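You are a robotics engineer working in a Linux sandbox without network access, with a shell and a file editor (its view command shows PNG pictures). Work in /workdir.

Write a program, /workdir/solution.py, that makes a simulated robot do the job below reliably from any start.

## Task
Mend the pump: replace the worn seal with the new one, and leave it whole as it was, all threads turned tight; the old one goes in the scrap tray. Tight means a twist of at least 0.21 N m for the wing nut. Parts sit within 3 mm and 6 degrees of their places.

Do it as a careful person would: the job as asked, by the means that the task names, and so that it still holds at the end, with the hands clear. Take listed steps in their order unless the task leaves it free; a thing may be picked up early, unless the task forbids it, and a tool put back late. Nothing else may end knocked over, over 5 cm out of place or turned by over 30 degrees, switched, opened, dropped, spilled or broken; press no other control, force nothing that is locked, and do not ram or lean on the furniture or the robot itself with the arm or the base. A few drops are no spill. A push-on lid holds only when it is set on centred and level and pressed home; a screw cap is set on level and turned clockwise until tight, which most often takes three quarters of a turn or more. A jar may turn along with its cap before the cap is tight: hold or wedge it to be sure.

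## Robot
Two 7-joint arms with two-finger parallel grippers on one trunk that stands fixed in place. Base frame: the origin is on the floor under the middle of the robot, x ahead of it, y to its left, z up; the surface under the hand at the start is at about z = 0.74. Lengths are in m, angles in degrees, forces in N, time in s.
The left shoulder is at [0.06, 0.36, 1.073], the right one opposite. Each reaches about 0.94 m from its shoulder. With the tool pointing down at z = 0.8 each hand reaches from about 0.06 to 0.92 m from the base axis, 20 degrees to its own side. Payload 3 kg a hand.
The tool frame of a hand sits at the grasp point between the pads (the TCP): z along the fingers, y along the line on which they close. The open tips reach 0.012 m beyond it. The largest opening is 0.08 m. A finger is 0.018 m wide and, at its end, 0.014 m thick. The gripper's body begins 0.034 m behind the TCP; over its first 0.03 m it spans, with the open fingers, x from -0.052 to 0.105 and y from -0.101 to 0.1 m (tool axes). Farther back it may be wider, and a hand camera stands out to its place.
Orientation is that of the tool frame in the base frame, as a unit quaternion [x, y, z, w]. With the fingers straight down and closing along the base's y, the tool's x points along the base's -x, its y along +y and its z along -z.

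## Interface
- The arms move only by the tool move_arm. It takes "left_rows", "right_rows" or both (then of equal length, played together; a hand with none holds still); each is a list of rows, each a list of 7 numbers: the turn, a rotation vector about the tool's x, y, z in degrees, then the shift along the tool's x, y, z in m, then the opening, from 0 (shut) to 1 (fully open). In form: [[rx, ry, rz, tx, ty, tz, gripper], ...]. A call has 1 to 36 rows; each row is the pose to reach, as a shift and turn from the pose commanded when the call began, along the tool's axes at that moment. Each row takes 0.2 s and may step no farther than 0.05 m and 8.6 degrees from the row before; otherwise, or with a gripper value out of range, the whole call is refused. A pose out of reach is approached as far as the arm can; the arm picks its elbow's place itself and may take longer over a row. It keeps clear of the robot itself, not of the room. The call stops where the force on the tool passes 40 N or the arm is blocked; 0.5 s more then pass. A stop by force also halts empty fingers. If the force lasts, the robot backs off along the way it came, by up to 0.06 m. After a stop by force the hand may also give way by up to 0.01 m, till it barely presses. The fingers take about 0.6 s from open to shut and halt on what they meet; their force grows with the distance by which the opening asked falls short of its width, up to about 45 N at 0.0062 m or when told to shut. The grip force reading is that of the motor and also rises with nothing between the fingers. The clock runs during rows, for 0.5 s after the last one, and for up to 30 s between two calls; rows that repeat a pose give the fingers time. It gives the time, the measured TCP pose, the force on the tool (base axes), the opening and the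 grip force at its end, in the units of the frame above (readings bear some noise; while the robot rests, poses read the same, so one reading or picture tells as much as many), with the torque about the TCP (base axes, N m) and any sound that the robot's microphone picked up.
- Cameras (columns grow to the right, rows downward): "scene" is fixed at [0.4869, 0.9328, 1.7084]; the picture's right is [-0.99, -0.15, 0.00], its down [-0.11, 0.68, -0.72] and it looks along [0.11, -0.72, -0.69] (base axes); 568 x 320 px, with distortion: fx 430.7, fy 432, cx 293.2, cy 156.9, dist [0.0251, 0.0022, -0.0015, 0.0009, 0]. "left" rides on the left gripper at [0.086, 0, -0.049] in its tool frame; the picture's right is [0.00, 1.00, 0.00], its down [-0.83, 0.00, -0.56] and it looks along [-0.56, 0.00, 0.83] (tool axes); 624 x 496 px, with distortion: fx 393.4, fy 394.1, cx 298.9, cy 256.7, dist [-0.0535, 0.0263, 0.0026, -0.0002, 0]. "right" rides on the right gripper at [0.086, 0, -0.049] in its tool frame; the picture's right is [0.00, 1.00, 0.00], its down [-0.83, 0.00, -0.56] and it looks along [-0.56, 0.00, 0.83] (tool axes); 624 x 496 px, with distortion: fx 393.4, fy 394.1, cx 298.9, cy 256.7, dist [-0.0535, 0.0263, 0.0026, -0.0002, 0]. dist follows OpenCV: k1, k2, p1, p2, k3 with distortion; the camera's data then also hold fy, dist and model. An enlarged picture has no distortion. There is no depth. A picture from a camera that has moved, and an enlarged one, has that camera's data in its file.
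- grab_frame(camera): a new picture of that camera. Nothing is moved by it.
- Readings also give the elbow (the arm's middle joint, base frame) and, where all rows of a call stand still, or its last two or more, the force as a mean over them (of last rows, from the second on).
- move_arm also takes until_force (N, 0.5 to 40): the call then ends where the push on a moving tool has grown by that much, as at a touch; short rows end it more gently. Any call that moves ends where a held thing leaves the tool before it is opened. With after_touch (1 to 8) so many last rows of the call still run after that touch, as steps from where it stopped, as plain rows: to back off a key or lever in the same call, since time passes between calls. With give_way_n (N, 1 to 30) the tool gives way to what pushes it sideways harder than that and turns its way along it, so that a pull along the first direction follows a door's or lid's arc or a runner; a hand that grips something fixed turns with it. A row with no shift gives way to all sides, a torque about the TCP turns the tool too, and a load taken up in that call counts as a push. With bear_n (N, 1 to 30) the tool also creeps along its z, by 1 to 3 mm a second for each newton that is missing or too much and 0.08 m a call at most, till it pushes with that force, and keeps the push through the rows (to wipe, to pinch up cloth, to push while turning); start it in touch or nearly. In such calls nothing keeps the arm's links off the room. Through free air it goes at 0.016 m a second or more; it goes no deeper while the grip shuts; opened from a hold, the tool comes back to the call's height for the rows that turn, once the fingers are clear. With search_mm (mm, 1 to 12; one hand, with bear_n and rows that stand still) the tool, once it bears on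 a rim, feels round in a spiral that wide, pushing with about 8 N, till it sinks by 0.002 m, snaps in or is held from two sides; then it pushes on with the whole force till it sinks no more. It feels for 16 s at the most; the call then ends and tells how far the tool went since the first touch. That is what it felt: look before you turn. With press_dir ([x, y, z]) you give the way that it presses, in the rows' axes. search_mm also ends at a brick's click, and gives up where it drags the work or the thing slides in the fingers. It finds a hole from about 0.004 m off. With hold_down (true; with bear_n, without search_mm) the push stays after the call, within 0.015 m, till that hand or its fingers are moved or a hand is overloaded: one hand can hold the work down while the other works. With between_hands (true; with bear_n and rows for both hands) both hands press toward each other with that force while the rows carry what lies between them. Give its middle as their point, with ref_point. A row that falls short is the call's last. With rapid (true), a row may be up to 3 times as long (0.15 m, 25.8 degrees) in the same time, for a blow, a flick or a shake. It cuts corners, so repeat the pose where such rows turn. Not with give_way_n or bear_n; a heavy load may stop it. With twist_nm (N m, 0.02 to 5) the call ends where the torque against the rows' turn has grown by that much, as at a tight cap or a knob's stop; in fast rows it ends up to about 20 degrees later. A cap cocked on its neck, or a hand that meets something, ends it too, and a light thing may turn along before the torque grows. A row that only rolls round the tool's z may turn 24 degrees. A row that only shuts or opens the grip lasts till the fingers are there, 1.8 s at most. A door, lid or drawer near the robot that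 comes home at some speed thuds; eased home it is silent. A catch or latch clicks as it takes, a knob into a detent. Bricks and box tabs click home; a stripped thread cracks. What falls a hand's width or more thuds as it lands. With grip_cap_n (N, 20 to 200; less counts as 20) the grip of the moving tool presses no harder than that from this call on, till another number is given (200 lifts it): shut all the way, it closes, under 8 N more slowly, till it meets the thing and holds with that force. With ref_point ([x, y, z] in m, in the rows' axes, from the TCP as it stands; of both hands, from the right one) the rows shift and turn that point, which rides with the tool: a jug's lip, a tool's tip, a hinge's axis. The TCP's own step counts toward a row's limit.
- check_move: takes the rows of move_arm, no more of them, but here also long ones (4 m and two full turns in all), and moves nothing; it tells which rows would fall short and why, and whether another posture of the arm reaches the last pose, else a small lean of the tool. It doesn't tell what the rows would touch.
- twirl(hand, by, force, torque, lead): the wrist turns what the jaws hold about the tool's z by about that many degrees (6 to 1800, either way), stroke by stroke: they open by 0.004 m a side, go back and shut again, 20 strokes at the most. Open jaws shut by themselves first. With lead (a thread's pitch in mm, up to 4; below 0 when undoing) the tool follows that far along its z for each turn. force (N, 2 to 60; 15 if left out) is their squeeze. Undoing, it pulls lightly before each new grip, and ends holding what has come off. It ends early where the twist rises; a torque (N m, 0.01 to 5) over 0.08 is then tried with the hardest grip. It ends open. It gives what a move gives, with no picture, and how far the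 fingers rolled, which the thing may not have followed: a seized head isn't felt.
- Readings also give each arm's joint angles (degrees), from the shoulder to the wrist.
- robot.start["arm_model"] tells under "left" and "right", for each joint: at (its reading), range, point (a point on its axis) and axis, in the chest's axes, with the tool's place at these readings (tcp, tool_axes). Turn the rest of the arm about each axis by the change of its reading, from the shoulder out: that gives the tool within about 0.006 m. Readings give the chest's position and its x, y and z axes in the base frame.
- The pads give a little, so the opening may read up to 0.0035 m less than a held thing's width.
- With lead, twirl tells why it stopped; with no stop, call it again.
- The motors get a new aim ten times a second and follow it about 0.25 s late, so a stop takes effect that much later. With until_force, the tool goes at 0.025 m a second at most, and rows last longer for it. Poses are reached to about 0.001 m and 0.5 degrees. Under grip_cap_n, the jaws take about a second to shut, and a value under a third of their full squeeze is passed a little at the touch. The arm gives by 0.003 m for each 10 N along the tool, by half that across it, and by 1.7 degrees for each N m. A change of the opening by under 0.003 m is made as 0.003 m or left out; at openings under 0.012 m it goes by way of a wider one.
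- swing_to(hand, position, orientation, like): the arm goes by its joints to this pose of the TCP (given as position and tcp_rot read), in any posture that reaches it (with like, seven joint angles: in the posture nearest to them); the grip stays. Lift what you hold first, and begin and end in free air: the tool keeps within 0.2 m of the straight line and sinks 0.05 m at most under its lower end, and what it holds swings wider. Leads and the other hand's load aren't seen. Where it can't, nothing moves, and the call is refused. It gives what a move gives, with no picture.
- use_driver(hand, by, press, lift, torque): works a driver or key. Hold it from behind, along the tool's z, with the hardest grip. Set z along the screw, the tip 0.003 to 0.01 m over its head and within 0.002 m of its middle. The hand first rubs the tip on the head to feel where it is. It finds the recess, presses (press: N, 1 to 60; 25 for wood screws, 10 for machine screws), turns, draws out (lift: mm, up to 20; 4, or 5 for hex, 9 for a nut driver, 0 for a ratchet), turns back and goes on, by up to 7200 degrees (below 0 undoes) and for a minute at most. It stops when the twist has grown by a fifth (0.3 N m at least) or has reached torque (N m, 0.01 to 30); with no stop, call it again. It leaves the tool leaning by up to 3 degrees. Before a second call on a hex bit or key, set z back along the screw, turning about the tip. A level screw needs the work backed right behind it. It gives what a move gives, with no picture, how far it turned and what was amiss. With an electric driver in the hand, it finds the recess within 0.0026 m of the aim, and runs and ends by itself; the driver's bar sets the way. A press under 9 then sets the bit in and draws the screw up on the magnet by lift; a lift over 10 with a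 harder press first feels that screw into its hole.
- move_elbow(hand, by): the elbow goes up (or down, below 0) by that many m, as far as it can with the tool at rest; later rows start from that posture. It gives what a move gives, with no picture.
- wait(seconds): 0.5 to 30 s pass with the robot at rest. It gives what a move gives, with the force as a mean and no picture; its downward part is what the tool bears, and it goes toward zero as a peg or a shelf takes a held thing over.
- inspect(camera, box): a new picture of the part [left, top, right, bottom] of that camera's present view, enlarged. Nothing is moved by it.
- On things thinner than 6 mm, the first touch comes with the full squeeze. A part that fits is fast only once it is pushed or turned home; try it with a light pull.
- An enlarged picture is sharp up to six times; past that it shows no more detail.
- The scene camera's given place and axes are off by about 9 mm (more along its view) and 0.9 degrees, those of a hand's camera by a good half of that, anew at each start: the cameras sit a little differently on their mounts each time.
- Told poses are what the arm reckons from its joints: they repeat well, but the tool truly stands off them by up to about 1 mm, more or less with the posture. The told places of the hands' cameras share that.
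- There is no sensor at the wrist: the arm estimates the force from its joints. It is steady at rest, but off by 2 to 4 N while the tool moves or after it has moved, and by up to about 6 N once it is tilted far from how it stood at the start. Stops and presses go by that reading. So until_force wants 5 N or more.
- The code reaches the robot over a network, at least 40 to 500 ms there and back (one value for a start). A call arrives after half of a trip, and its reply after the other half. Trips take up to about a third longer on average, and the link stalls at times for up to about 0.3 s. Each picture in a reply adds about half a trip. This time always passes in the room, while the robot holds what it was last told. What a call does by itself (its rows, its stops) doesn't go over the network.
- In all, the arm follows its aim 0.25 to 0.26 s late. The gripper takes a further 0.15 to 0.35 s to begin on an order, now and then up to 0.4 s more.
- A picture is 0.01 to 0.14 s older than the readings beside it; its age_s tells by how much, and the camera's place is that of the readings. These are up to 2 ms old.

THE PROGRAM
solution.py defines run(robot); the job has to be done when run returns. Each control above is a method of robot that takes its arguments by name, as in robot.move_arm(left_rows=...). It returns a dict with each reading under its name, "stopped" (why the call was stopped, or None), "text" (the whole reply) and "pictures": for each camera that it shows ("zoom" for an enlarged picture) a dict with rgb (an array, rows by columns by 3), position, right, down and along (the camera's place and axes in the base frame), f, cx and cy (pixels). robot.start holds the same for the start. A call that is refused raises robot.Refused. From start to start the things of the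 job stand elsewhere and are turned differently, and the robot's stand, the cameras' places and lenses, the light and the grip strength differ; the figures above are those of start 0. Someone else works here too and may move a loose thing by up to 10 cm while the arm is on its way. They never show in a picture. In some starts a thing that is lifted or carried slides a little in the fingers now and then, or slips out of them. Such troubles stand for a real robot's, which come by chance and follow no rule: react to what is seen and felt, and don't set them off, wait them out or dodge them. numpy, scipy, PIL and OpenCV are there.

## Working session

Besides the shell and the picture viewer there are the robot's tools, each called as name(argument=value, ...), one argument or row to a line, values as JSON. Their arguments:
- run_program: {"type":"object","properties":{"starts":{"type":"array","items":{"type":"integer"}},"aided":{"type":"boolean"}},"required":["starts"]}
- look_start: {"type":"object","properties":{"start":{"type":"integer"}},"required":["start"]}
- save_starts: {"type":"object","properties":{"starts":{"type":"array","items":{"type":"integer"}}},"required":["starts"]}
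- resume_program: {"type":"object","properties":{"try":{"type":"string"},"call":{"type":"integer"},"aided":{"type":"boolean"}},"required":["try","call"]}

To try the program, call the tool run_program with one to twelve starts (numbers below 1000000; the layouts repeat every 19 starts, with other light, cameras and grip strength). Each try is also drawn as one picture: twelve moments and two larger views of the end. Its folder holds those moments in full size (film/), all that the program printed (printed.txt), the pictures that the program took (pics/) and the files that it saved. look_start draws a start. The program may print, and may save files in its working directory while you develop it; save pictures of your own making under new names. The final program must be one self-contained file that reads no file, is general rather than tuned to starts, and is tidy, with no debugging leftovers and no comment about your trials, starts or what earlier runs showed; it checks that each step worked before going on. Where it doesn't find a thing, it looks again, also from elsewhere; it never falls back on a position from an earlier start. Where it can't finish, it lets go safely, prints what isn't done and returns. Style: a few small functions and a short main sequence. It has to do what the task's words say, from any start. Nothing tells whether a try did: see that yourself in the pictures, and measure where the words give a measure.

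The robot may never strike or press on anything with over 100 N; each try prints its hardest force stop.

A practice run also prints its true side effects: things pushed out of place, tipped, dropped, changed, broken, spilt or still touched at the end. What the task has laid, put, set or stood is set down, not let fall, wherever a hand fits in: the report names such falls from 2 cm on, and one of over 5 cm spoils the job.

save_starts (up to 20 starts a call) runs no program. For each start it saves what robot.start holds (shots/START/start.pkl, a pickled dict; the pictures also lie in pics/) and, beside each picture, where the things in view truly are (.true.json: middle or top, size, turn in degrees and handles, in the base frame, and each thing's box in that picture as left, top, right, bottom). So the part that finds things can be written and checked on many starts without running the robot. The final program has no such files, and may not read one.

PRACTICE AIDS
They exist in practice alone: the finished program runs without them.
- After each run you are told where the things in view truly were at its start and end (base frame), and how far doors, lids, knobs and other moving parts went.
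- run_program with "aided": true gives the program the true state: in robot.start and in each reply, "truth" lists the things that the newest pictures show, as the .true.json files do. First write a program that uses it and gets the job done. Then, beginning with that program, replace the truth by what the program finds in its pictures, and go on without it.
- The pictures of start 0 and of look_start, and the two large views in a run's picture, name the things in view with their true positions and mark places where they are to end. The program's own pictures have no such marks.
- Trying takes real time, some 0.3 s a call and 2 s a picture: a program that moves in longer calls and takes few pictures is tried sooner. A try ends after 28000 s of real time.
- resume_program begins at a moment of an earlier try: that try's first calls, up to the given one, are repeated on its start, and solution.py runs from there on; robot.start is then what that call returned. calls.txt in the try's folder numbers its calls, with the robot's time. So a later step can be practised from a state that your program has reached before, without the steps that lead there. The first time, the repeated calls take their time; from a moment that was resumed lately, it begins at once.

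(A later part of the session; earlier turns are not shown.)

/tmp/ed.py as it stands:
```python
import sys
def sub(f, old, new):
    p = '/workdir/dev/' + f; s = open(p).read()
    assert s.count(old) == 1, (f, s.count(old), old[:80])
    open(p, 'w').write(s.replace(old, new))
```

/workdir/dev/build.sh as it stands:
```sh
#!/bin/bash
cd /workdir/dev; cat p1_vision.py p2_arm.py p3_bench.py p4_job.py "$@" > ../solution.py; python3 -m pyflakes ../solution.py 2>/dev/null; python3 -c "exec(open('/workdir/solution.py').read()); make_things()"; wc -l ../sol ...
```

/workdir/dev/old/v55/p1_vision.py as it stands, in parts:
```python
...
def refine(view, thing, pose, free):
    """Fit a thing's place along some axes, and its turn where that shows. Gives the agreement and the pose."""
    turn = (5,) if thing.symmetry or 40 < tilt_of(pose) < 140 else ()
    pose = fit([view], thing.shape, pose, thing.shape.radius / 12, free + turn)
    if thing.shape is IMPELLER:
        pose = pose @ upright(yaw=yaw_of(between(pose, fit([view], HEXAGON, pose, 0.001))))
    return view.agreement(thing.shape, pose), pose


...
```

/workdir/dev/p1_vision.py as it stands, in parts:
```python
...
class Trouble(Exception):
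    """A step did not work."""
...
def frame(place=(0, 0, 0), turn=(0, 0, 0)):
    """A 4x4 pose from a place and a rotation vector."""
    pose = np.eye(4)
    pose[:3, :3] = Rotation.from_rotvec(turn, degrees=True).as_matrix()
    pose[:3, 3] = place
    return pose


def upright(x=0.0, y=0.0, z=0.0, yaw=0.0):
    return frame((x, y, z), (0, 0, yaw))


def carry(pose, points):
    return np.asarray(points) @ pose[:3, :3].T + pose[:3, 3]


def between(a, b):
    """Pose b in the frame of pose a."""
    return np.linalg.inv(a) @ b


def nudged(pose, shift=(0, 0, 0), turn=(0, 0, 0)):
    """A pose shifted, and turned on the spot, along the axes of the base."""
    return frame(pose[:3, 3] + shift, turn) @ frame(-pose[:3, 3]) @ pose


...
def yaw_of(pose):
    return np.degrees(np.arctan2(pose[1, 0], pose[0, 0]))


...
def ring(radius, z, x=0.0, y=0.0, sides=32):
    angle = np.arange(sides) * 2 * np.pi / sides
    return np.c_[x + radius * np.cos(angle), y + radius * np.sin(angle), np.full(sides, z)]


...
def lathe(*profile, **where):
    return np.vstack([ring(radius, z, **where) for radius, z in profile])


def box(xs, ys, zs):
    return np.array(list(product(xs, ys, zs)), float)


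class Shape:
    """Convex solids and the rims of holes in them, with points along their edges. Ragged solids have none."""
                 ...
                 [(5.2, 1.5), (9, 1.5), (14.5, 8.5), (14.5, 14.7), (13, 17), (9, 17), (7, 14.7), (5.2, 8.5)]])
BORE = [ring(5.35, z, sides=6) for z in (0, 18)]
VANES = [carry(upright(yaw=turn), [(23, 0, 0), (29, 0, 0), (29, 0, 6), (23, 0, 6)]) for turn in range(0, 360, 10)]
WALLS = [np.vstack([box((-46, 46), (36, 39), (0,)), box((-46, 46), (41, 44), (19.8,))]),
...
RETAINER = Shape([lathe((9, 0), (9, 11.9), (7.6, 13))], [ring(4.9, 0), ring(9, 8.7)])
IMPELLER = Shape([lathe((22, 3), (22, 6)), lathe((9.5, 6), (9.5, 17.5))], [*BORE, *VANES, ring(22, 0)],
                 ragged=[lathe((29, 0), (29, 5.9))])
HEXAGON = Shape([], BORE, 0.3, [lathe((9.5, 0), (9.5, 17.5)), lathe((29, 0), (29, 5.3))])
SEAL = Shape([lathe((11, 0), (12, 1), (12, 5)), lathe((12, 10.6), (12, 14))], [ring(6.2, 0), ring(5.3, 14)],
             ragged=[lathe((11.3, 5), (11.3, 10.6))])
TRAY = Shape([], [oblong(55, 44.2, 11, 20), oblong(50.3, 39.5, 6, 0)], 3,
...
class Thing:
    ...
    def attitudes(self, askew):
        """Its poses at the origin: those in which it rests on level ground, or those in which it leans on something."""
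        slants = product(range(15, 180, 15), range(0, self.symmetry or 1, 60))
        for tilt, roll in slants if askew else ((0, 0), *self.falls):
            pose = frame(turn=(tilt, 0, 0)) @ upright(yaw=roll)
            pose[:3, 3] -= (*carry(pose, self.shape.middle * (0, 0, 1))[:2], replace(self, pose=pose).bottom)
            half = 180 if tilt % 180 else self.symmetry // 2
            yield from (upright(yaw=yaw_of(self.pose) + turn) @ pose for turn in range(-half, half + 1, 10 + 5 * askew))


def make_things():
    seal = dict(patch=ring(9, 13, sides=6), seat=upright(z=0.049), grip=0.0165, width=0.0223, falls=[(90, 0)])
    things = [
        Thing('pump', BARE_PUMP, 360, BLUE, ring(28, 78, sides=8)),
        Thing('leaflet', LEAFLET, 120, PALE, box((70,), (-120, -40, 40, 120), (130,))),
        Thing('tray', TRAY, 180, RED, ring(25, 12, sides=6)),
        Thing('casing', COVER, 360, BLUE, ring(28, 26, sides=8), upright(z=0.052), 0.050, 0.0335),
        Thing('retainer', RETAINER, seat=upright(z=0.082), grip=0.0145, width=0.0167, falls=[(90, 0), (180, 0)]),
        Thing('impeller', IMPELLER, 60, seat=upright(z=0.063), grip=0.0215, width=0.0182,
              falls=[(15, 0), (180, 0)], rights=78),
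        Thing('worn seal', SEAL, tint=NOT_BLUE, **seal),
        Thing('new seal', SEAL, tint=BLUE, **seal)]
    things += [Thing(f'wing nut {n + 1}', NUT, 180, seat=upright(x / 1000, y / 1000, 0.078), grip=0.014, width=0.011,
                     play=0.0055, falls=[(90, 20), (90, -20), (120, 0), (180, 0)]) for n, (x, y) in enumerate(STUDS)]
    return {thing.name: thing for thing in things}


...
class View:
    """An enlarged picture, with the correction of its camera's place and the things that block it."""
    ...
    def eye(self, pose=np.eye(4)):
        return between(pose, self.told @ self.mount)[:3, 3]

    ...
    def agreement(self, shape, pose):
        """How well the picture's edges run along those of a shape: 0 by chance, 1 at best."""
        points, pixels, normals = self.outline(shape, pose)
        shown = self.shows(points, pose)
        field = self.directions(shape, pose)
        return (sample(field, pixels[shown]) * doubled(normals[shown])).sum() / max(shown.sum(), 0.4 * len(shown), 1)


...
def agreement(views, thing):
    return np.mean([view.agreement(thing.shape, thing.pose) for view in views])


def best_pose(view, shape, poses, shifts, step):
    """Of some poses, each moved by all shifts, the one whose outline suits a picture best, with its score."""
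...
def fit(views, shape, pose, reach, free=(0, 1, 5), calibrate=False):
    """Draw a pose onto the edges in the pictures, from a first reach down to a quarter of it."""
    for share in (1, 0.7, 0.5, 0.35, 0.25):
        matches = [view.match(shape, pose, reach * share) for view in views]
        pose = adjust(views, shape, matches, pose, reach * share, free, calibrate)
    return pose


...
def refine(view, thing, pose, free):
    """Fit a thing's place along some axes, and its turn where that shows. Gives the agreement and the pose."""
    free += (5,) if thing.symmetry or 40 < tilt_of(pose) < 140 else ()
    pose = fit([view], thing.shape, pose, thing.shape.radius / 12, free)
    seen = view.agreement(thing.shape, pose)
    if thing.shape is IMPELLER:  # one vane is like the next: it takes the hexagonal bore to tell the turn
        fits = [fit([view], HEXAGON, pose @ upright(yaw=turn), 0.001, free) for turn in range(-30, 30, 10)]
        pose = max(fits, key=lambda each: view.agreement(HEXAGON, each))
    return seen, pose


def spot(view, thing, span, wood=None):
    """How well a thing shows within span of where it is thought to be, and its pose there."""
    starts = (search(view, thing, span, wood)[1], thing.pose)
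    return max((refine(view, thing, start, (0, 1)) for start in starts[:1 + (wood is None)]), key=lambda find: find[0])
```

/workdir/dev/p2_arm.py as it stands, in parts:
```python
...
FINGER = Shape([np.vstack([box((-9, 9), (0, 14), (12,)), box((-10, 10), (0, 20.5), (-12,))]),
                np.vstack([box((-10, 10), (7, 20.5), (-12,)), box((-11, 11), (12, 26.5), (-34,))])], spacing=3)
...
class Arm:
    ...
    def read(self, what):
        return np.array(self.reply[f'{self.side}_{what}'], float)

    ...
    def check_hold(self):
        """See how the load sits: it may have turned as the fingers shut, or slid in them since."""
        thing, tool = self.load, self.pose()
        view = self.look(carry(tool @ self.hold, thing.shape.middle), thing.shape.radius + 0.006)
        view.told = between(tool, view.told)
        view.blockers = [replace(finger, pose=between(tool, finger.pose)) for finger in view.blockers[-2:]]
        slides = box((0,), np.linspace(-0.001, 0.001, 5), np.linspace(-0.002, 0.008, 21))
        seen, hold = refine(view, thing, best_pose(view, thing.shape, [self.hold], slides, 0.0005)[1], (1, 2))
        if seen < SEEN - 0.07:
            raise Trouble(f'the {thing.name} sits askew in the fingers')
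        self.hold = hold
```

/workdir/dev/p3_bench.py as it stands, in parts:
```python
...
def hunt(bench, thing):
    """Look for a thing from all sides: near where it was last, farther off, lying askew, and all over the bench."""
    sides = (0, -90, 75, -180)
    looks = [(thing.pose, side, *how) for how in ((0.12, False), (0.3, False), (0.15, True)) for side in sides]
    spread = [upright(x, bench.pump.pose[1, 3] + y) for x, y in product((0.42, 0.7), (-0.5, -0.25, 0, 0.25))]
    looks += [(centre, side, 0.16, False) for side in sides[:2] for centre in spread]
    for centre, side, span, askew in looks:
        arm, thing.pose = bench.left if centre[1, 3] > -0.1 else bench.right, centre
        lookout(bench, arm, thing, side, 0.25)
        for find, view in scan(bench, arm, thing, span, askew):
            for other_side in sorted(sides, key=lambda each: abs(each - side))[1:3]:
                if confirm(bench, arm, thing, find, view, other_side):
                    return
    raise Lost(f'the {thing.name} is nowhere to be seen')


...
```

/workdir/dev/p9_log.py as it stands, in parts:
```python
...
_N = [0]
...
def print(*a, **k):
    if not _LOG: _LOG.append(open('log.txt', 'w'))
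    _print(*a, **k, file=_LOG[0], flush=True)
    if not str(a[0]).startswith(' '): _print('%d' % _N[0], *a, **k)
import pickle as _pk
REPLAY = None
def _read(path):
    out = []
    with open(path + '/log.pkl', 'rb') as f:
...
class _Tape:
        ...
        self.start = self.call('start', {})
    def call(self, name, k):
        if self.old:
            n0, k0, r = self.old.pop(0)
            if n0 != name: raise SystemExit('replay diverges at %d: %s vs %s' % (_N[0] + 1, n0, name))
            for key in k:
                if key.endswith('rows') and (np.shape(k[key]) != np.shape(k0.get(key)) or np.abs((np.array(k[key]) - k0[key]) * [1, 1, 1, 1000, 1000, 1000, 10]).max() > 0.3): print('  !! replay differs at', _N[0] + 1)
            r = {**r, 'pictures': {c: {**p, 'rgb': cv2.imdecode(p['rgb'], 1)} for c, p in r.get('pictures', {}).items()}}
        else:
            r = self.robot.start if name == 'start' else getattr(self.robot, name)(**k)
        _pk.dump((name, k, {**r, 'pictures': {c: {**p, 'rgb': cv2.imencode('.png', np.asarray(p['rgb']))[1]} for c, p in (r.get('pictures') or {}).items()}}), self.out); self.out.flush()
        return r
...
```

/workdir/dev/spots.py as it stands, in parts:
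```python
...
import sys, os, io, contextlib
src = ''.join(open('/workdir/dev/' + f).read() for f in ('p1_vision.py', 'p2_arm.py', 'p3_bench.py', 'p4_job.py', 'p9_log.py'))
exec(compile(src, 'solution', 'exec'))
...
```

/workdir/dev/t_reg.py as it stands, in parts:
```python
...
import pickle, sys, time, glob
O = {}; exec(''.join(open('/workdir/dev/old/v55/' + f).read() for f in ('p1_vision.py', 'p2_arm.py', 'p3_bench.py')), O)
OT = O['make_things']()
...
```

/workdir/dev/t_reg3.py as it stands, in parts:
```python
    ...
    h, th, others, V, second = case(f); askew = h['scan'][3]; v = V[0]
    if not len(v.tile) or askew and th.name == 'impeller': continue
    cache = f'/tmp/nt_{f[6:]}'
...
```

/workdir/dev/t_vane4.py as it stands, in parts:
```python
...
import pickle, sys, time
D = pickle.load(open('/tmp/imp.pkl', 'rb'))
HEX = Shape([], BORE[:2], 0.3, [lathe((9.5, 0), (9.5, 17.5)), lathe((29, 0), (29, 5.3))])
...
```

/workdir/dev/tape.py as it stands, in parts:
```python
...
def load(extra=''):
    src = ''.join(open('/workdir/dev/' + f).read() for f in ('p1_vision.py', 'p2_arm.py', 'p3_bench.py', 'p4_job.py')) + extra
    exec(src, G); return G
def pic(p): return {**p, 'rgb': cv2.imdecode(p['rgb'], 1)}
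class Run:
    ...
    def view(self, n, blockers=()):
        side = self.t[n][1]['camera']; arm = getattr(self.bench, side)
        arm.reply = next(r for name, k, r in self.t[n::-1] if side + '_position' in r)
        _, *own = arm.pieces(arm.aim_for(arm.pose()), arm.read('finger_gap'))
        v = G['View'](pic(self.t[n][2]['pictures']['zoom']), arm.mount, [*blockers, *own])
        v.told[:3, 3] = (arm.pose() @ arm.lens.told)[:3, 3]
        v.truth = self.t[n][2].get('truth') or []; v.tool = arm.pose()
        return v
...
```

```bash
cd /workdir/dev; cat > t_vane5.py <<'E'
from tape import *; G = load(); globals().update(G)
import pickle, sys, time
D = pickle.load(open('/tmp/imp.pkl', 'rb'))
I2 = Shape([lathe((22, 3), (22, 6)), lathe((9.5, 6), (9.5, 17.5))], [*VANES, ring(22, 0), ring(5, 0), ring(5, 18)], ragged=[lathe((29, 0), (29, 5.9))])
def mk(d):
    v = View(pic(d['rgb']), d['mount'], [Thing('finger', FINGER, pose=p) for p in d['fingers']]); v.told = d['told']; return v
rng = np.random.default_rng(0); np.set_printoptions(precision=2, suppress=True)
print({o[0] for o in D})
kind = sys.argv[1]; out = []
for o in [o for o in D if o[0] == kind][::1 if kind == 'held' else 3]:
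    v = mk(o[6]); tool = o[6]['tool']; th = make_things()['impeller']; row = []
    e = lambda q: (yaw_of(tool @ q) - o[5] - 90 + 30) % 60 - 30
    if kind == 'held':
        v.told = between(tool, v.told); v.blockers = [replace(f, pose=between(tool, f.pose)) for f in v.blockers]
        p, yw, tl = o[3]; old = frame(p) @ upright(yaw=yw) @ frame(turn=(180, 0, 0)); free = (1, 2, 5)
        start = nudged(old, (0, *rng.uniform(-.0003, .0003, 2)), (0, 0, rng.uniform(-4, 4) + 10 * rng.integers(-3, 3)))
        slides = box((0,), np.linspace(-0.001, 0.001, 5), np.linspace(-0.002, 0.008, 21))
        for shape in (IMPELLER, I2):
            pose = fit([v], shape, best_pose(v, shape, [start], slides, 0.0005)[1], shape.radius / 12, free)
            h = max((fit([v], HEXAGON, pose @ upright(yaw=t), 0.001, free) for t in range(-30, 30, 10)), key=lambda e: v.agreement(HEXAGON, e))
            row.append((v.agreement(shape, pose), e(h), *((h - old)[:3, 3] * 1000)))
    else:
        old = o[3]; tool = np.eye(4); free = (0, 1, 5); start = nudged(old, (*rng.uniform(-.003, .003, 2), 0), (0, 0, rng.uniform(-30, 30)))
        s, q = spot(v, replace(th, pose=start), 0.008); row.append((s, e(q), *((q - old)[:3, 3] * 1000)))
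        s, q = spot(v, replace(th, pose=start, shape=I2, symmetry=10), 0.008); row.append((s, (e(q) + 5) % 10 - 5, *((q - old)[:3, 3] * 1000)))
    out.append(row)
out = np.array(out); print(kind, len(out), 'mean\n', out.mean(0), '\nstd\n', out.std(0), '\nmax\n', np.abs(out).max(0), 'min agree', out[..., 0].min(0))
E
export OMP_NUM_THREADS=1 OPENBLAS_NUM_THREADS=1; (timeout 570 python3 t_vane5.py held > /tmp/f0.txt 2>&1 &  timeout 570 python3 t_vane5.py spot > /tmp/f1.txt 2>&1; wait); cat /tmp/f0.txt /tmp/f1.txt
```

```text
{'held', 'spot'}
held 35 mean
 [[ 0.6  -0.08  0.   -0.    0.01]
 [ 0.62 -0.07  0.   -0.    0.01]] 
std
 [[0.04 0.3  0.   0.05 0.05]
 [0.03 0.29 0.   0.05 0.05]] 
max
 [[0.68 0.71 0.   0.12 0.13]
 [0.68 0.75 0.   0.12 0.13]] min agree [0.53 0.56]
{'held', 'spot'}
spot 47 mean
 [[ 0.64 -0.07  0.14 -0.05  0.  ]
 [ 0.63  0.3   0.09 -0.01  0.  ]] 
std
 [[0.04 0.38 0.06 0.05 0.  ]
 [0.04 1.14 0.1  0.08 0.  ]] 
max
 [[0.7  1.51 0.32 0.14 0.  ]
 [0.69 1.76 0.28 0.34 0.  ]] min agree [0.5 0.5]
```

```bash
cd /workdir/dev; python3 - <<'E'
exec(open('/tmp/ed.py').read())
sub('p1_vision.py', "BORE = [ring(5.35, z, sides=6) for z in (0, 18)]\n", "")
sub('p1_vision.py', """IMPELLER = Shape([lathe((22, 3), (22, 6)), lathe((9.5, 6), (9.5, 17.5))], [*BORE, *VANES, ring(22, 0)],
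                 ragged=[lathe((29, 0), (29, 5.9))])
HEXAGON = Shape([], BORE, 0.3, [lathe((9.5, 0), (9.5, 17.5)), lathe((29, 0), (29, 5.3))])
""", """IMPELLER = Shape([lathe((22, 3), (22, 6)), lathe((9.5, 6), (9.5, 17.5))],
                 [*VANES, ring(22, 0), ring(5, 0), ring(5, 18)], ragged=[lathe((29, 0), (29, 5.9))])
HEXAGON = Shape([], [ring(5.35, z, sides=6) for z in (0, 18)], 0.3,
                [lathe((9.5, 0), (9.5, 17.5)), lathe((29, 0), (29, 5.3))])
""")
sub('p1_vision.py', "Thing('impeller', IMPELLER, 60,", "Thing('impeller', IMPELLER, 10,")
sub('p1_vision.py', """    seen = view.agreement(thing.shape, pose)
    if thing.shape is IMPELLER:  # one vane is like the next: it takes the hexagonal bore to tell the turn
        fits = [fit([view], HEXAGON, pose @ upright(yaw=turn), 0.001, free) for turn in range(-30, 30, 10)]
        pose = max(fits, key=lambda each: view.agreement(HEXAGON, each))
    return seen, pose
""", """    return view.agreement(thing.shape, pose), pose
""")
sub('p2_arm.py', """            raise Trouble(f'the {thing.name} sits askew in the fingers')
""", """            raise Trouble(f'the {thing.name} sits askew in the fingers')
        if thing.shape is IMPELLER:  # one vane is like the next: it takes the hexagonal bore to tell the turn
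            fits = [fit([view], HEXAGON, hold @ upright(yaw=turn), 0.001, (1, 2, 5)) for turn in range(-30, 30, 10)]
            hold = max(fits, key=lambda each: view.agreement(HEXAGON, each))
""")
sub('p1_vision.py', '''        """Its poses at the origin: those in which it rests on level ground, or those in which it leans on something."""
        slants = product(range(15, 180, 15), range(0, self.symmetry or 1, 60))
        for tilt, roll in slants if askew else ((0, 0), *self.falls):
            pose = frame(turn=(tilt, 0, 0)) @ upright(yaw=roll)
            pose[:3, 3] -= (*carry(pose, self.shape.middle * (0, 0, 1))[:2], replace(self, pose=pose).bottom)
            half = 180 if tilt % 180 else self.symmetry // 2
            yield from (upright(yaw=yaw_of(self.pose) + turn) @ pose for turn in range(-half, half + 1, 10 + 5 * askew))
''', '''        """Its poses at the origin: as it was, and as it may rest on level ground or else lean on something."""
        slants, poses = product(range(15, 180, 15), range(0, self.symmetry or 1, 60)), [self.pose]
        for tilt, roll in slants if askew else ((0, 0), *self.falls):
            half = 180 if tilt % 180 else self.symmetry // 2
            poses += [upright(yaw=yaw_of(self.pose) + turn) @ frame(turn=(tilt, 0, 0)) @ upright(yaw=roll)
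                      for turn in range(-half, half + 1, 10 + 5 * askew)]
        for pose in poses:
            x, y, _ = carry(pose, self.shape.middle * (0, 0, 1))
            yield nudged(pose, (-x, -y, -replace(self, pose=pose).bottom))
''')
sub('p3_bench.py', '''    """Look for a thing from all sides: near where it was last, farther off, lying askew, and all over the bench."""
    sides = (0, -90, 75, -180)
    looks = [(thing.pose, side, *how) for how in ((0.12, False), (0.3, False), (0.15, True)) for side in sides]
''', '''    """Look for a thing from all sides: near where it was last, lying askew, farther off, and all over the bench."""
    sides, ways = (0, -90, 75, -180), ((0.12, False), (0.12, True), (0.3, False))
    order = sorted(product(range(4), range(3)), key=lambda pair: pair[0] + 1.2 * pair[1])
    looks = [(thing.pose, sides[side], *ways[way]) for side, way in order]
''')
E
python3 -c "
from itertools import product
print(sorted(product(range(4), range(3)), key=lambda pair: pair[0] + 1.2 * pair[1]))"
grep "scan.*askew" /workdir/runs/056_start456/log.txt | cut -c1-260 | head -12; grep -c . /workdir/runs/056_start456/calls.txt; sed -n '600,700p' /workdir/runs/056_start456/calls.txt | cut -c1-100 | head -70
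```

```text
[(0, 0), (1, 0), (0, 1), (2, 0), (1, 1), (0, 2), (3, 0), (2, 1), (1, 2), (3, 1), (2, 2), (3, 2)]
    632 scan impeller span 0.15 askew tiles 44: 0.35 [0.6304 0.1458 0.7672] yaw -5.2 tilt 164; 0.32 [0.6305 0.1458 0.7669] yaw 4.7 tilt 164;
    685 scan impeller span 0.15 askew tiles 43: 0.52 [0.6289 0.1428 0.7683] yaw -64.4 tilt 66; 0.50 [0.6287 0.1437 0.77  ] yaw -68.2 tilt 66;
    1168 scan impeller span 0.15 askew tiles 39: 0.58 [0.6305 0.1451 0.7697] yaw -63.9 tilt 67;
    1658 scan impeller span 0.15 askew tiles 40: 0.31 [0.6287 0.1441 0.7694] yaw -19.4 tilt 157;
    1703 scan impeller span 0.15 askew tiles 39: 0.49 [0.6286 0.1436 0.7696] yaw -63.9 tilt 66;
    2189 scan impeller span 0.15 askew tiles 41: 0.31 [0.6303 0.1451 0.7665] yaw -28.9 tilt 156;
    2235 scan impeller span 0.15 askew tiles 40: 0.47 [0.6287 0.1439 0.77  ] yaw -68.0 tilt 66;
    2728 scan impeller span 0.15 askew tiles 44: 0.33 [0.6306 0.1451 0.7659] yaw -10.6 tilt 155;
    2774 scan impeller span 0.15 askew tiles 40: 0.49 [0.629  0.1433 0.7699] yaw -64.1 tilt 66;
    3247 scan impeller span 0.15 askew tiles 38: 0.57 [0.6313 0.1455 0.7676] yaw -63.9 tilt 66;
    3728 scan impeller span 0.15 askew tiles 40:
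    3769 scan impeller span 0.15 askew tiles 39: 0.48 [0.629  0.1439 0.7706] yaw -64.0 tilt 66;
4636
600 1212.8 s inspect
601 1218.4 s inspect
602 1224.3 s inspect
603 1230.2 s inspect
604 1235.3 s inspect
605 1240.9 s inspect
606 1246.9 s inspect
607 1252.2 s inspect
608 1257.1 s inspect
609 1261.3 s inspect
610 1266.7 s inspect
611 1271.6 s inspect
612 1277.1 s inspect
613 1281.7 s inspect
614 1288.1 s inspect
615 1292.8 s inspect
616 1298.1 s inspect
617 1303.4 s inspect
618 1309.5 s inspect
619 1311.2 s inspect
620 1315.5 s inspect
621 1321.2 s inspect
622 1326.1 s inspect
623 1331.3 s inspect
624 1337.2 s inspect
625 1341.0 s inspect
626 1345.9 s inspect
627 1352.0 s inspect
628 1357.2 s inspect
629 1362.3 s inspect
630 1366.5 s inspect
631 1370.5 s inspect
632 1375.2 s inspect
633 1383.6 s move_arm
634 1383.8 s inspect
635 1395.4 s move_arm
636 1395.5 s inspect
637 1406.7 s move_arm
638 1406.8 s inspect
639 1417.4 s move_arm
640 1417.6 s inspect
641 1423.6 s move_arm
642 1423.8 s inspect
643 1424.3 s inspect
644 1430.6 s inspect
645 1436.8 s inspect
646 1442.2 s inspect
647 1447.6 s inspect
648 1453.6 s inspect
649 1459.5 s inspect
650 1465.1 s inspect
651 1471.8 s inspect
652 1477.2 s inspect
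653 1483.0 s inspect
654 1488.9 s inspect
655 1495.0 s inspect
656 1500.4 s inspect
657 1505.8 s inspect
658 1510.9 s inspect
659 1515.8 s inspect
660 1520.0 s inspect
661 1524.9 s inspect
662 1529.7 s inspect
663 1534.3 s inspect
664 1537.9 s inspect
665 1543.4 s inspect
666 1548.0 s inspect
667 1553.9 s inspect
668 1555.9 s inspect
669 1560.2 s inspect
```

```bash
cd /workdir/dev; python3 - <<'E'
exec(open('/tmp/ed.py').read())
sub('p9_log.py', "    def call(self, name, k):\n        if self.old:", "    def call(self, name, k):\n        if _N[0] > LIMIT[0]: raise SystemExit('call limit')\n        if self.old:")
sub('p9_log.py', "REPLAY = None\n", "REPLAY = None\nLIMIT = [1200]\n")
E
cat p[1-4]*.py | awk 'length>120'; echo "REPLAY = ('055_start456', 155); LIMIT[0] = 480" > /tmp/rep.py; ./build.sh p9_log.py /tmp/rep.py; rm /workdir/runs/056_start456/log.pkl
```

```text
1456 ../solution.py
```

resume_program(
  try="055_start456",
  call=155,
  aided=true,
)

```text
start 456: the program crashed; ended at 1008 s after 326 calls; force stops 0; side effects: none; picture: runs/057_start456/film.png
truly, at the start (base frame, m): new seal middle [0.571, -0.064, 0.747], turned 117.0 degrees; three eared casing middle [0.676, 0.16, 0.823], turned -90.0 degrees; wing nut middle [0.726, 0.16, 0.826], turned -90.0 degrees; wing nut middle [0.653, 0.206, 0.826], turned -90.0 degrees; wing nut middle [0.653, 0.114, 0.826], turned -90.0 degrees; scrap top [0.723, 0.007, 0.744], turned -88.0 degrees; scrap tray middle [0.723, 0.007, 0.751], turned -88.0 degrees
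truly, at the end (base frame, m): three eared casing middle [0.677, 0.16, 0.823], turned -90.0 degrees; impeller retainer middle [0.675, 0.16, 0.828], turned -94.0 degrees; wing nut middle [0.655, 0.34, 0.748], turned -20.0 degrees; wing nut middle [0.495, 0.2, 0.748], turned -20.0 degrees; wing nut middle [0.494, 0.12, 0.748], turned -20.0 degrees; worn seal middle [0.721, 0.009, 0.751], turned -88.0 degrees; scrap top [0.723, 0.007, 0.744], turned -88.0 degrees; scrap tray middle [0.723, 0.007, 0.751], turned -88.0 degrees; leaflet middle [0.931, 0.111, 0.873], turned -102.0 degrees
155 Trying again: the impeller left the fingers
268 found impeller [621. 142. 775.] tilt 67 in 113 calls TRUE [0.621, 0.142, 0.775] yaw -72.0 tilt 66
277 Trying again: the fingers missed the impeller
317 found impeller [621. 142. 775.] tilt 67 in 40 calls TRUE [0.621, 0.142, 0.775] yaw -72.0 tilt 66
341 found impeller [494. -39. 748.] tilt 0 in 13 calls TRUE [0.494, -0.039, 0.749] yaw -165.0 tilt 0
372 Trying again: the impeller is not where it was
381 found impeller [449. -11. 748.] tilt 0 in 9 calls TRUE [0.449, -0.011, 0.749] yaw -161.0 tilt 0
391 Trying again: the impeller left the fingers
426 found impeller [567.  80. 748.] tilt 0 in 35 calls TRUE [0.568, 0.08, 0.749] yaw -175.0 tilt 0
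call limit
```

```bash
cd /workdir/dev; grep -v "lookout" /workdir/runs/057_start456/log.txt | awk '$1+0>=262 && $1+0<=430' | cut -c1-250
```

```text
    266 scan impeller span 0.12 askew tiles 33: 0.59 [0.6305 0.1455 0.7693] yaw -64.0 tilt 67;
    268 confirm impeller [0.6285 0.1449 0.7719] yaw -63.6 tilt 66 [0.55 0.57] TRUE [0.621, 0.142, 0.775] yaw -72.0 tilt 66
    268 confirm impeller [0.6235 0.1427 0.7744] yaw -63.7 tilt 114 [0.49 0.48] TRUE [0.621, 0.142, 0.775] yaw -72.0 tilt 66
    268 grasp impeller [0.6288 0.1451 0.7717] yaw -64.5 tilt 67 left [   0.6214    0.1418    0.7776   20.2117  -45.7328 -156.1568] opening 0.0668
  269 681s l travel<take n36 [0.5898 0.1218 0.8303] [  17.1  -39.2 -122.4] F [3.2, -0.2, 3.3] Tz 0.06 gap 0.067  
  270 684s l travel<take n8 [0.5861 0.1259 0.8095] [  20.2  -45.6 -155.9] F [0.9, 1.2, 3.4] Tz 0.01 gap 0.067  
    271 spot impeller span 0.008 agree 0.58 [0.6288 0.1449 0.7717] yaw -64.4 tilt 67 moved [-0.  -0.2  0. ] TRUE [0.621, 0.142, 0.775] yaw -72.0 tilt 66
  272 685s l settle<take n2 [0.606  0.1348 0.7917] [  20.4  -45.6 -155.8] F [0.9, 1.0, 3.7] Tz 0.01 gap 0.067  
  273 swing err [-0.1 -0.2  0.1] 
  274 688s l lower<take n9 [0.6161 0.1389 0.7823] [  19.8  -45.9 -156.2] F [-0.3, 0.6, 4.5] Tz -0.2 gap 0.067  stopped in row 8 (left hand): the force on the tool changed by as much as was asked; the commanded pose now li
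  275 690s l lower<take n4 [0.6159 0.1386 0.7826] [  20.5  -45.7 -155.9] F [0.4, 0.4, 4.1] Tz -0.16 gap 0.067  stopped in row 3 (left hand): the force on the tool changed by as much as was asked; the commanded pose now li
  276 691s l grip<let_go n2 [0.6161 0.1388 0.7827] [  20.5  -45.7 -156. ] F [-0.6, 0.9, 3.8] Tz -0.24 gap 0.078  
  277 692s l let_go<take n3 [0.5809 0.1231 0.814 ] [  20.6  -45.7 -155.8] F [0.4, 0.3, 2.0] Tz 0.06 gap 0.078  
  277 hunt impeller from [0.6288 0.1449 0.7717] yaw -64.4 tilt 67
    315 scan impeller span 0.12  tiles 36: 0.57 [0.6312 0.1454 0.7681] yaw -63.8 tilt 66;
    317 confirm impeller [0.6287 0.1452 0.772 ] yaw -63.8 tilt 66 [0.54 0.54] TRUE [0.621, 0.142, 0.775] yaw -72.0 tilt 66
    317 confirm impeller [0.6238 0.1431 0.7743] yaw -64.4 tilt 114 [0.47 0.47] TRUE [0.621, 0.142, 0.775] yaw -72.0 tilt 66
    317 grasp impeller [0.6288 0.1453 0.7718] yaw -64.3 tilt 67 left [  0.6215   0.1421   0.7779  10.1944 -22.827   24.0653] opening 0.0669
  318 745s l travel<take n14 [0.6021 0.1339 0.8229] [ 10.6 -22.8  24.1] F [1.5, -1.4, 2.5] Tz 0.14 gap 0.067  
    319 spot impeller span 0.008 agree 0.51 [0.6283 0.1446 0.7718] yaw -65.2 tilt 67 moved [-0.5 -0.8  0. ] TRUE [0.621, 0.142, 0.775] yaw -72.0 tilt 66
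  320 747s l settle<take n2 [0.6124 0.1383 0.7976] [ 10.1 -22.9  23.1] F [0.9, 0.1, 2.2] Tz 0.0 gap 0.067  
  321 swing err [ 0.4 -0.1 -0.3] 
  322 750s l lower<take n9 [0.6208 0.1414 0.7782] [  9.7 -23.   23.2] F [-2.1, -2.4, 2.6] Tz 0.03 gap 0.067  
  323 752s l grip<take n2 [0.6209 0.1414 0.7783] [  9.7 -23.   23.2] F [-2.1, -2.4, 2.5] Tz 0.03 gap 0.0556  
  324 753s l pick<remove n3 [0.6115 0.1375 0.8005] [  9.7 -23.   23.2] F [1.2, -0.1, -0.4] Tz 0.01 gap 0.0556  
  325 758s l travel<set_down n21 [ 0.4953 -0.041   0.7742] [ 26.1  14.9 -59.9] F [-1.2, 1.6, 0.3] Tz 0.18 gap 0.0556  
  326 760s l lower<set_down n8 [ 0.495  -0.0401  0.7566] [ 26.3  15.1 -59.9] F [-1.1, -0.1, 1.4] Tz 0.13 gap 0.0556  
  327 762s l grip<let_go n2 [ 0.4951 -0.0399  0.7555] [ 25.8  15.  -60. ] F [-1.0, -0.6, -0.6] Tz 0.25 gap 0.0668  
  328 763s l let_go<set_down n3 [ 0.5075 -0.0622  0.7987] [ 25.8  15.  -60. ] F [0.1, 0.4, -0.2] Tz 0.1 gap 0.0668  
  328 hunt impeller from [ 0.4948 -0.0397  0.7397] yaw -145.9 tilt 0
    339 scan impeller span 0.12  tiles 9: 0.56 [ 0.4971 -0.0388  0.7353] yaw -145.8 tilt 1;
    341 confirm impeller [ 0.4942 -0.0389  0.7404] yaw -145.9 tilt 1 [0.58 0.57] TRUE [0.494, -0.039, 0.749] yaw -165.0 tilt 0
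    341 confirm impeller [ 0.4942 -0.0388  0.7465] yaw -145.9 tilt 179 [0.53 0.55] TRUE [0.494, -0.039, 0.749] yaw -165.0 tilt 0
  342 789s l travel<take n17 [0.675  0.1598 0.8553] [ -0.1   0.2 -20. ] F [0.1, 0.0, 2.0] Tz 0.02 gap 0.033  
    343 spot worn seal span 0.008 agree 0.60 [0.6752 0.1603 0.7887] yaw 0.0 tilt 0 moved [0.3 1.1 0. ] TRUE [0.675, 0.16, 0.796] yaw -92.0 tilt 0
  344 790s l settle<take n2 [0.6754 0.1604 0.8275] [ -0.1   0.2 -20. ] F [-1.6, -1.5, 0.6] Tz 0.09 gap 0.033  
  345 swing err [0.2 0.1 0.4] 
  346 794s l lower<take n9 [0.6752 0.1604 0.8051] [ -0.1   0.2 -20. ] F [0.2, 0.1, 1.3] Tz 0.1 gap 0.033  
  347 795s l grip<take n2 [0.6752 0.1604 0.8051] [ -0.1   0.2 -20. ] F [-0.1, -0.5, 1.0] Tz 0.12 gap 0.0222  
  348 798s l lift<pull_off n14 [0.6753 0.1605 0.8566] [ -0.1   0.2 -20. ] F [-1.0, 0.8, -0.8] Tz -0.15 gap 0.0218  
  349 802s l travel<set_down n13 [0.7219 0.0089 0.7782] [ -0.1   0.1 -20. ] F [-0.6, 1.3, 1.0] Tz 0.11 gap 0.0218  
  350 804s l lower<set_down n8 [0.7215 0.0089 0.7602] [ -0.1   0.2 -20. ] F [-0.1, 1.0, 4.3] Tz 0.04 gap 0.0218  
  351 805s l grip<let_go n2 [0.7215 0.0089 0.7602] [ -0.1   0.2 -20. ] F [0.1, 0.8, 2.4] Tz 0.04 gap 0.0328  
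  352 807s l let_go<set_down n3 [0.7211 0.0083 0.8093] [ -0.1   0.2 -20. ] F [0.6, -0.1, 0.6] Tz 0.02 gap 0.0328  
    353 spot worn seal span 0.008 agree 0.64 [0.7206 0.0094 0.7437] yaw -0.0 tilt 0 moved [-0.8  0.5  0. ] TRUE [0.721, 0.009, 0.751] yaw -88.0 tilt 0
    354 spot tray span 0.015 agree 0.66 [0.7253 0.0074 0.7397] yaw -87.3 tilt 0 moved [ 4.  -1.1  0. ] TRUE [0.723, 0.007, 0.751] yaw -88.0 tilt 0
    354 grasp new seal [ 0.5712 -0.0648  0.7397] yaw 0.0 tilt 0 left [  0.5712  -0.0648   0.7562  -0.      -0.     -15.    ] opening 0.0329
  355 813s l travel<take n8 [ 0.5712 -0.0651  0.8062] [ -0.1   0.1 -15.1] F [1.0, 0.4, -0.2] Tz 0.17 gap 0.0328  
    356 spot new seal span 0.008 agree 0.87 [ 0.5704 -0.0645  0.7397] yaw 0.0 tilt 0 moved [-0.9  0.3  0. ] TRUE [0.571, -0.064, 0.747] yaw 117.0 tilt 0
  357 814s l settle<take n2 [ 0.5701 -0.0639  0.7781] [ -0.1   0.1 -15.1] F [0.9, -1.3, 1.0] Tz -0.06 gap 0.0328  
  358 swing err [-0.2  0.6  0. ] 
  359 818s l lower<take n9 [ 0.5707 -0.0643  0.7559] [ -0.1   0.1 -15.1] F [1.4, 1.1, 1.5] Tz 0.11 gap 0.0328  
  360 819s l grip<take n2 [ 0.5707 -0.0643  0.7559] [ -0.1   0.1 -15.1] F [1.5, 1.1, 1.5] Tz 0.11 gap 0.0232  
  361 820s l pick<fetch n3 [ 0.5701 -0.0644  0.7814] [ -0.1   0.1 -15.1] F [-0.3, 1.6, -0.8] Tz -0.18 gap 0.0232  
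  362 824s l travel<bring n16 [0.6748 0.16   0.8575] [  0.    0.1 -20.1] F [0.7, -0.8, 1.0] Tz -0.02 gap 0.0232  
    363 held new seal agree 0.63 [-0.     -0.0001  0.0161] yaw 165.0 tilt 180 TRUE [0.675, 0.16, 0.848] yaw 112.0 tilt 0
    363 hold changed [-0.01 -0.05  0.39] yaw 0.0
  364 826s l settle<bring n2 [0.6748 0.1599 0.8564] [  0.    0.1 -20.1] F [0.8, 0.1, 1.2] Tz -0.05 gap 0.0232  
  365 swing err [-0.1  0.1 -0.3] 
  366 828s l ease_on<slide_on n2 [0.6747 0.16   0.8573] [  0.    0.1 -20.1] F [1.1, -0.2, 0.1] Tz -0.06 gap 0.0232  
  367 832s l lower<ease_on n19 [0.675  0.1601 0.8051] [  0.    0.1 -20.1] F [0.2, -0.1, 3.3] Tz 0.14 gap 0.0232  
  368 833s l grip<let_go n2 [0.675  0.1602 0.8051] [  0.    0.1 -20.1] F [0.1, -0.2, 3.4] Tz 0.15 gap 0.0342  
  369 835s l let_go<leave n3 [0.6751 0.1601 0.8547] [  0.    0.1 -20.1] F [0.9, -0.7, -0.7] Tz -0.1 gap 0.0342  
    370 spot new seal span 0.004 agree 0.83 [0.6752 0.1601 0.7887] yaw -5.1 tilt 0 moved [0.3 0.3 0. ] TRUE [0.675, 0.16, 0.796] yaw 112.0 tilt 0
    370 grasp impeller [ 0.4942 -0.0389  0.7397] yaw -145.4 tilt 0 left [  0.4942  -0.0389   0.7612  -0.      -0.     -25.3811] opening 0.0280
  371 839s l travel<take n10 [ 0.4942 -0.0391  0.8109] [  0.    0.1 -25.3] F [-0.2, -1.7, 2.3] Tz 0.13 gap 0.0284  
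    372 spot impeller span 0.008 agree 0.05 [ 0.4909 -0.0414  0.7397] yaw -149.5 tilt 0 moved [-3.3 -2.5  0. ] TRUE [0.449, -0.011, 0.749] yaw -161.0 tilt 0
  372 hunt impeller from [ 0.4942 -0.0389  0.7397] yaw -145.4 tilt 0
    379 scan impeller span 0.12  tiles 5: 0.52 [ 0.4505 -0.0106  0.7341] yaw -151.0 tilt 1; 0.51 [ 0.4509 -0.0106  0.733 ] yaw -141.5 tilt 1;
    381 confirm impeller [ 0.4487 -0.0114  0.7395] yaw -151.3 tilt 1 [0.54 0.56] TRUE [0.449, -0.011, 0.749] yaw -161.0 tilt 0
    381 confirm impeller [ 0.4486 -0.0114  0.7456] yaw -151.4 tilt 180 [0.47 0.5 ] TRUE [0.449, -0.011, 0.749] yaw -161.0 tilt 0
    381 grasp impeller [ 0.4487 -0.0112  0.7397] yaw -150.7 tilt 0 left [  0.4487  -0.0112   0.7612  -0.      -0.     -15.7438] opening 0.0280
  382 862s l travel<take n16 [ 0.4489 -0.011   0.811 ] [ -0.   -0.1 -15.7] F [0.3, 1.3, 0.7] Tz 0.06 gap 0.0284  
    383 spot impeller span 0.008 agree 0.61 [ 0.4492 -0.0113  0.7397] yaw -150.0 tilt 0 moved [ 0.5 -0.   0. ] TRUE [0.449, -0.011, 0.749] yaw -161.0 tilt 0
  384 863s l settle<take n2 [ 0.4489 -0.0114  0.7831] [ -0.   -0.1 -15.1] F [2.0, 0.0, 2.5] Tz 0.04 gap 0.0284  
  385 swing err [-0.3 -0.1  0. ] 
  386 866s l lower<take n9 [ 0.4489 -0.0111  0.761 ] [ -0.   -0.1 -15.1] F [-0.4, 0.1, 1.1] Tz 0.07 gap 0.0284  
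  387 868s l grip<take n2 [ 0.4489 -0.0111  0.7611] [ -0.   -0.1 -15.1] F [-0.5, 0.3, 1.4] Tz 0.07 gap 0.018  
  388 869s l pick<fetch n3 [ 0.4487 -0.0113  0.7858] [ -0.   -0.1 -15.1] F [2.3, 0.1, -2.6] Tz -0.04 gap 0.018  
  389 872s l travel<bring n18 [0.5825 0.0902 0.8125] [ -0.1   0.1 -32.6] F [-0.1, 1.2, -0.4] Tz -0.1 gap 0.0  stopped in row 10 (left hand): the held thing left the tool; the commanded pose is now the measured one
  390 873s l grip<let_go n2 [0.5826 0.0898 0.8125] [ -0.1   0.  -32.6] F [-0.1, 1.1, -0.5] Tz -0.1 gap 0.029  
  391 875s l let_go<travel n3 [0.5824 0.0909 0.8624] [ -0.1   0.  -32.6] F [2.0, 0.9, 0.0] Tz 0.07 gap 0.029  
  391 hunt impeller from [0.5824 0.0902 0.791 ] yaw -167.6 tilt 0
    424 scan impeller span 0.12  tiles 31: 0.54 [0.5703 0.0799 0.7344] yaw -164.0 tilt 2;
    426 confirm impeller [0.5674 0.0797 0.7398] yaw -164.5 tilt 1 [0.52 0.61] TRUE [0.568, 0.08, 0.749] yaw -175.0 tilt 0
    426 confirm impeller [0.5675 0.0797 0.7457] yaw -164.3 tilt 178 [0.46 0.55] TRUE [0.568, 0.08, 0.749] yaw -175.0 tilt 0
    426 grasp impeller [0.5674 0.0798 0.7397] yaw -165.8 tilt 0 left [  0.5674   0.0798   0.7612  -0.      -0.     -15.7527] opening 0.0280
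  427 921s l travel<take n16 [0.5674 0.0799 0.8108] [  0.1  -0.1 -15.9] F [-1.1, 2.4, 0.8] Tz 0.09 gap 0.0284  
    428 spot impeller span 0.008 agree 0.63 [0.5679 0.0793 0.7397] yaw -166.3 tilt 0 moved [ 0.5 -0.5  0. ] TRUE [0.568, 0.08, 0.749] yaw -175.0 tilt 0
  429 923s l settle<take n2 [0.5678 0.0791 0.7832] [  0.1  -0.2 -16.4] F [0.4, 0.4, 1.2] Tz -0.01 gap 0.0284  
  430 swing err [-0.1 -0.1  0. ] 
```

```bash
cd /workdir/dev; rm -f /tmp/nt_*; sed -e "s/if not len(v.tile) or askew and th.name == 'impeller': continue/if not len(v.tile) or th.name != 'impeller': continue/" t_reg3.py > t_reg4.py; export OMP_NUM_THREADS=1 OPENBLAS_NUM_THREADS=1; (timeout 570 python3 t_reg4.py 0 > /tmp/f0.txt 2>&1 &  timeout 570 python3 t_reg4.py 1 > /tmp/f1.txt 2>&1; wait); cat /tmp/f0.txt /tmp/f1.txt | sort
```

```text
impeller   found t   0 true        049_start442_457   s 0.52 | 0.57 0.56 d  0.3 t   1 z  -0.1 m 0.79 other t 179  5s
impeller   found t   0 true  0     048_start436_487   s 0.50 | 0.59 0.62 d  0.7 t   1 z  -0.1 m 0.85 other t 178  3s
impeller   found t   0 true  0     048_start439_214   s 0.51 | 0.60 0.65 d  0.5 t   1 z  -0.1 m 0.84 other t 179  3s
impeller   found t   0 true  0     048_start439_248   s 0.53 | 0.61 0.65 d  0.7 t   1 z  -0.9 m 0.79 other t 179  4s
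impeller   found t   0 true  0     049_start439_200   s 0.52 | 0.60 0.65 d  0.7 t   1 z  -0.8 m 0.86 other t 179  3s
impeller   found t   0 true  0     049_start443_254   s 0.50 | 0.53 0.60 d  1.2 t   1 z  -0.1 m 0.81 other t 178  3s
impeller   found t   0 true  0     050_start441_477   s 0.47 | 0.56 0.62 d  0.6 t   1 z  -0.0 m 0.82 other t 178  3s
impeller   found t   0 true  0     050_start445_767   s 0.53 | 0.63 0.70 d  0.5 t   1 z  -0.9 m 0.83 other t 178  3s
impeller   found t   0 true  0     050_start447_313   s 0.50 | 0.52 0.59 d  0.4 t   1 z  -0.6 m 0.83 other t 179  4s
impeller   found t   0 true  0     050_start448_663   s 0.49 | 0.57 0.65 d  0.6 t   1 z  -0.8 m 0.81 other t 178  4s
impeller   found t   0 true  0     055_start453_235   s 0.53 | 0.59 0.64 d  1.0 t   1 z  -0.4 m 0.80 other t 179  4s
impeller   found t   0 true  0     055_start460_219   s 0.54 | 0.56 0.58 d  0.5 t   0 z  -0.4 m 0.77 other t 179  4s
impeller   found t   1 true  1     050_start436_251   s 0.50 | 0.63 0.64 d  0.5 t   1 z  88.6 m 0.90 other t 179  3s
impeller   found t   8 true  8     048_start437_230   s 0.53 | 0.59 0.54 d  0.3 t   8 z   0.2 m 0.85 other t 172  3s
impeller   found t   8 true  8     048_start438_226   s 0.50 | 0.56 0.61 d  0.3 t   7 z  -0.1 m 0.82 other t 174  3s
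impeller   found t   9 true  8     049_start412_369   s 0.50 | 0.55 0.60 d  1.0 t   8 z   0.5 m 0.79 other t 172  4s
impeller   found t  57 true        048_start412_2231  s 0.21 | 0.51 0.18 d 30.7 t  58 z  48.1 m 0.94 other t 107  3s
impeller   found t  87 true  0     048_start412_3189  s 0.22 | 0.55 0.19 d 14.3 t  93 z  -2.3 m 0.93 other t  87  4s
impeller   found t  94 true        048_start412_3863  s 0.22 | 0.53 0.35 d 42.7 t  95 z  13.4 m 0.84 other t  86  3s
impeller   found t  94 true  0     048_start412_1793  s 0.16 | 0.24 0.01 d 20.8 t  92 z   6.0 m 0.66 other t  84  3s
impeller   found t 134 true        050_start437_720   s 0.17 | 0.18 0.12 d 44.2 t 120 z 113.8 m 0.97 other t  65  3s
impeller   found t 180 true  180   048_start436_264   s 0.49 | 0.60 0.65 d  0.9 t 179 z   0.4 m 0.87 other t   2  3s
```

```bash
cd /workdir/dev; mkdir -p old/v58; cp p[1-4]*.py old/v58/; ./build.sh p9_log.py; rm -f /workdir/runs/057_start456/log.pkl
```

```text
1455 ../solution.py
```

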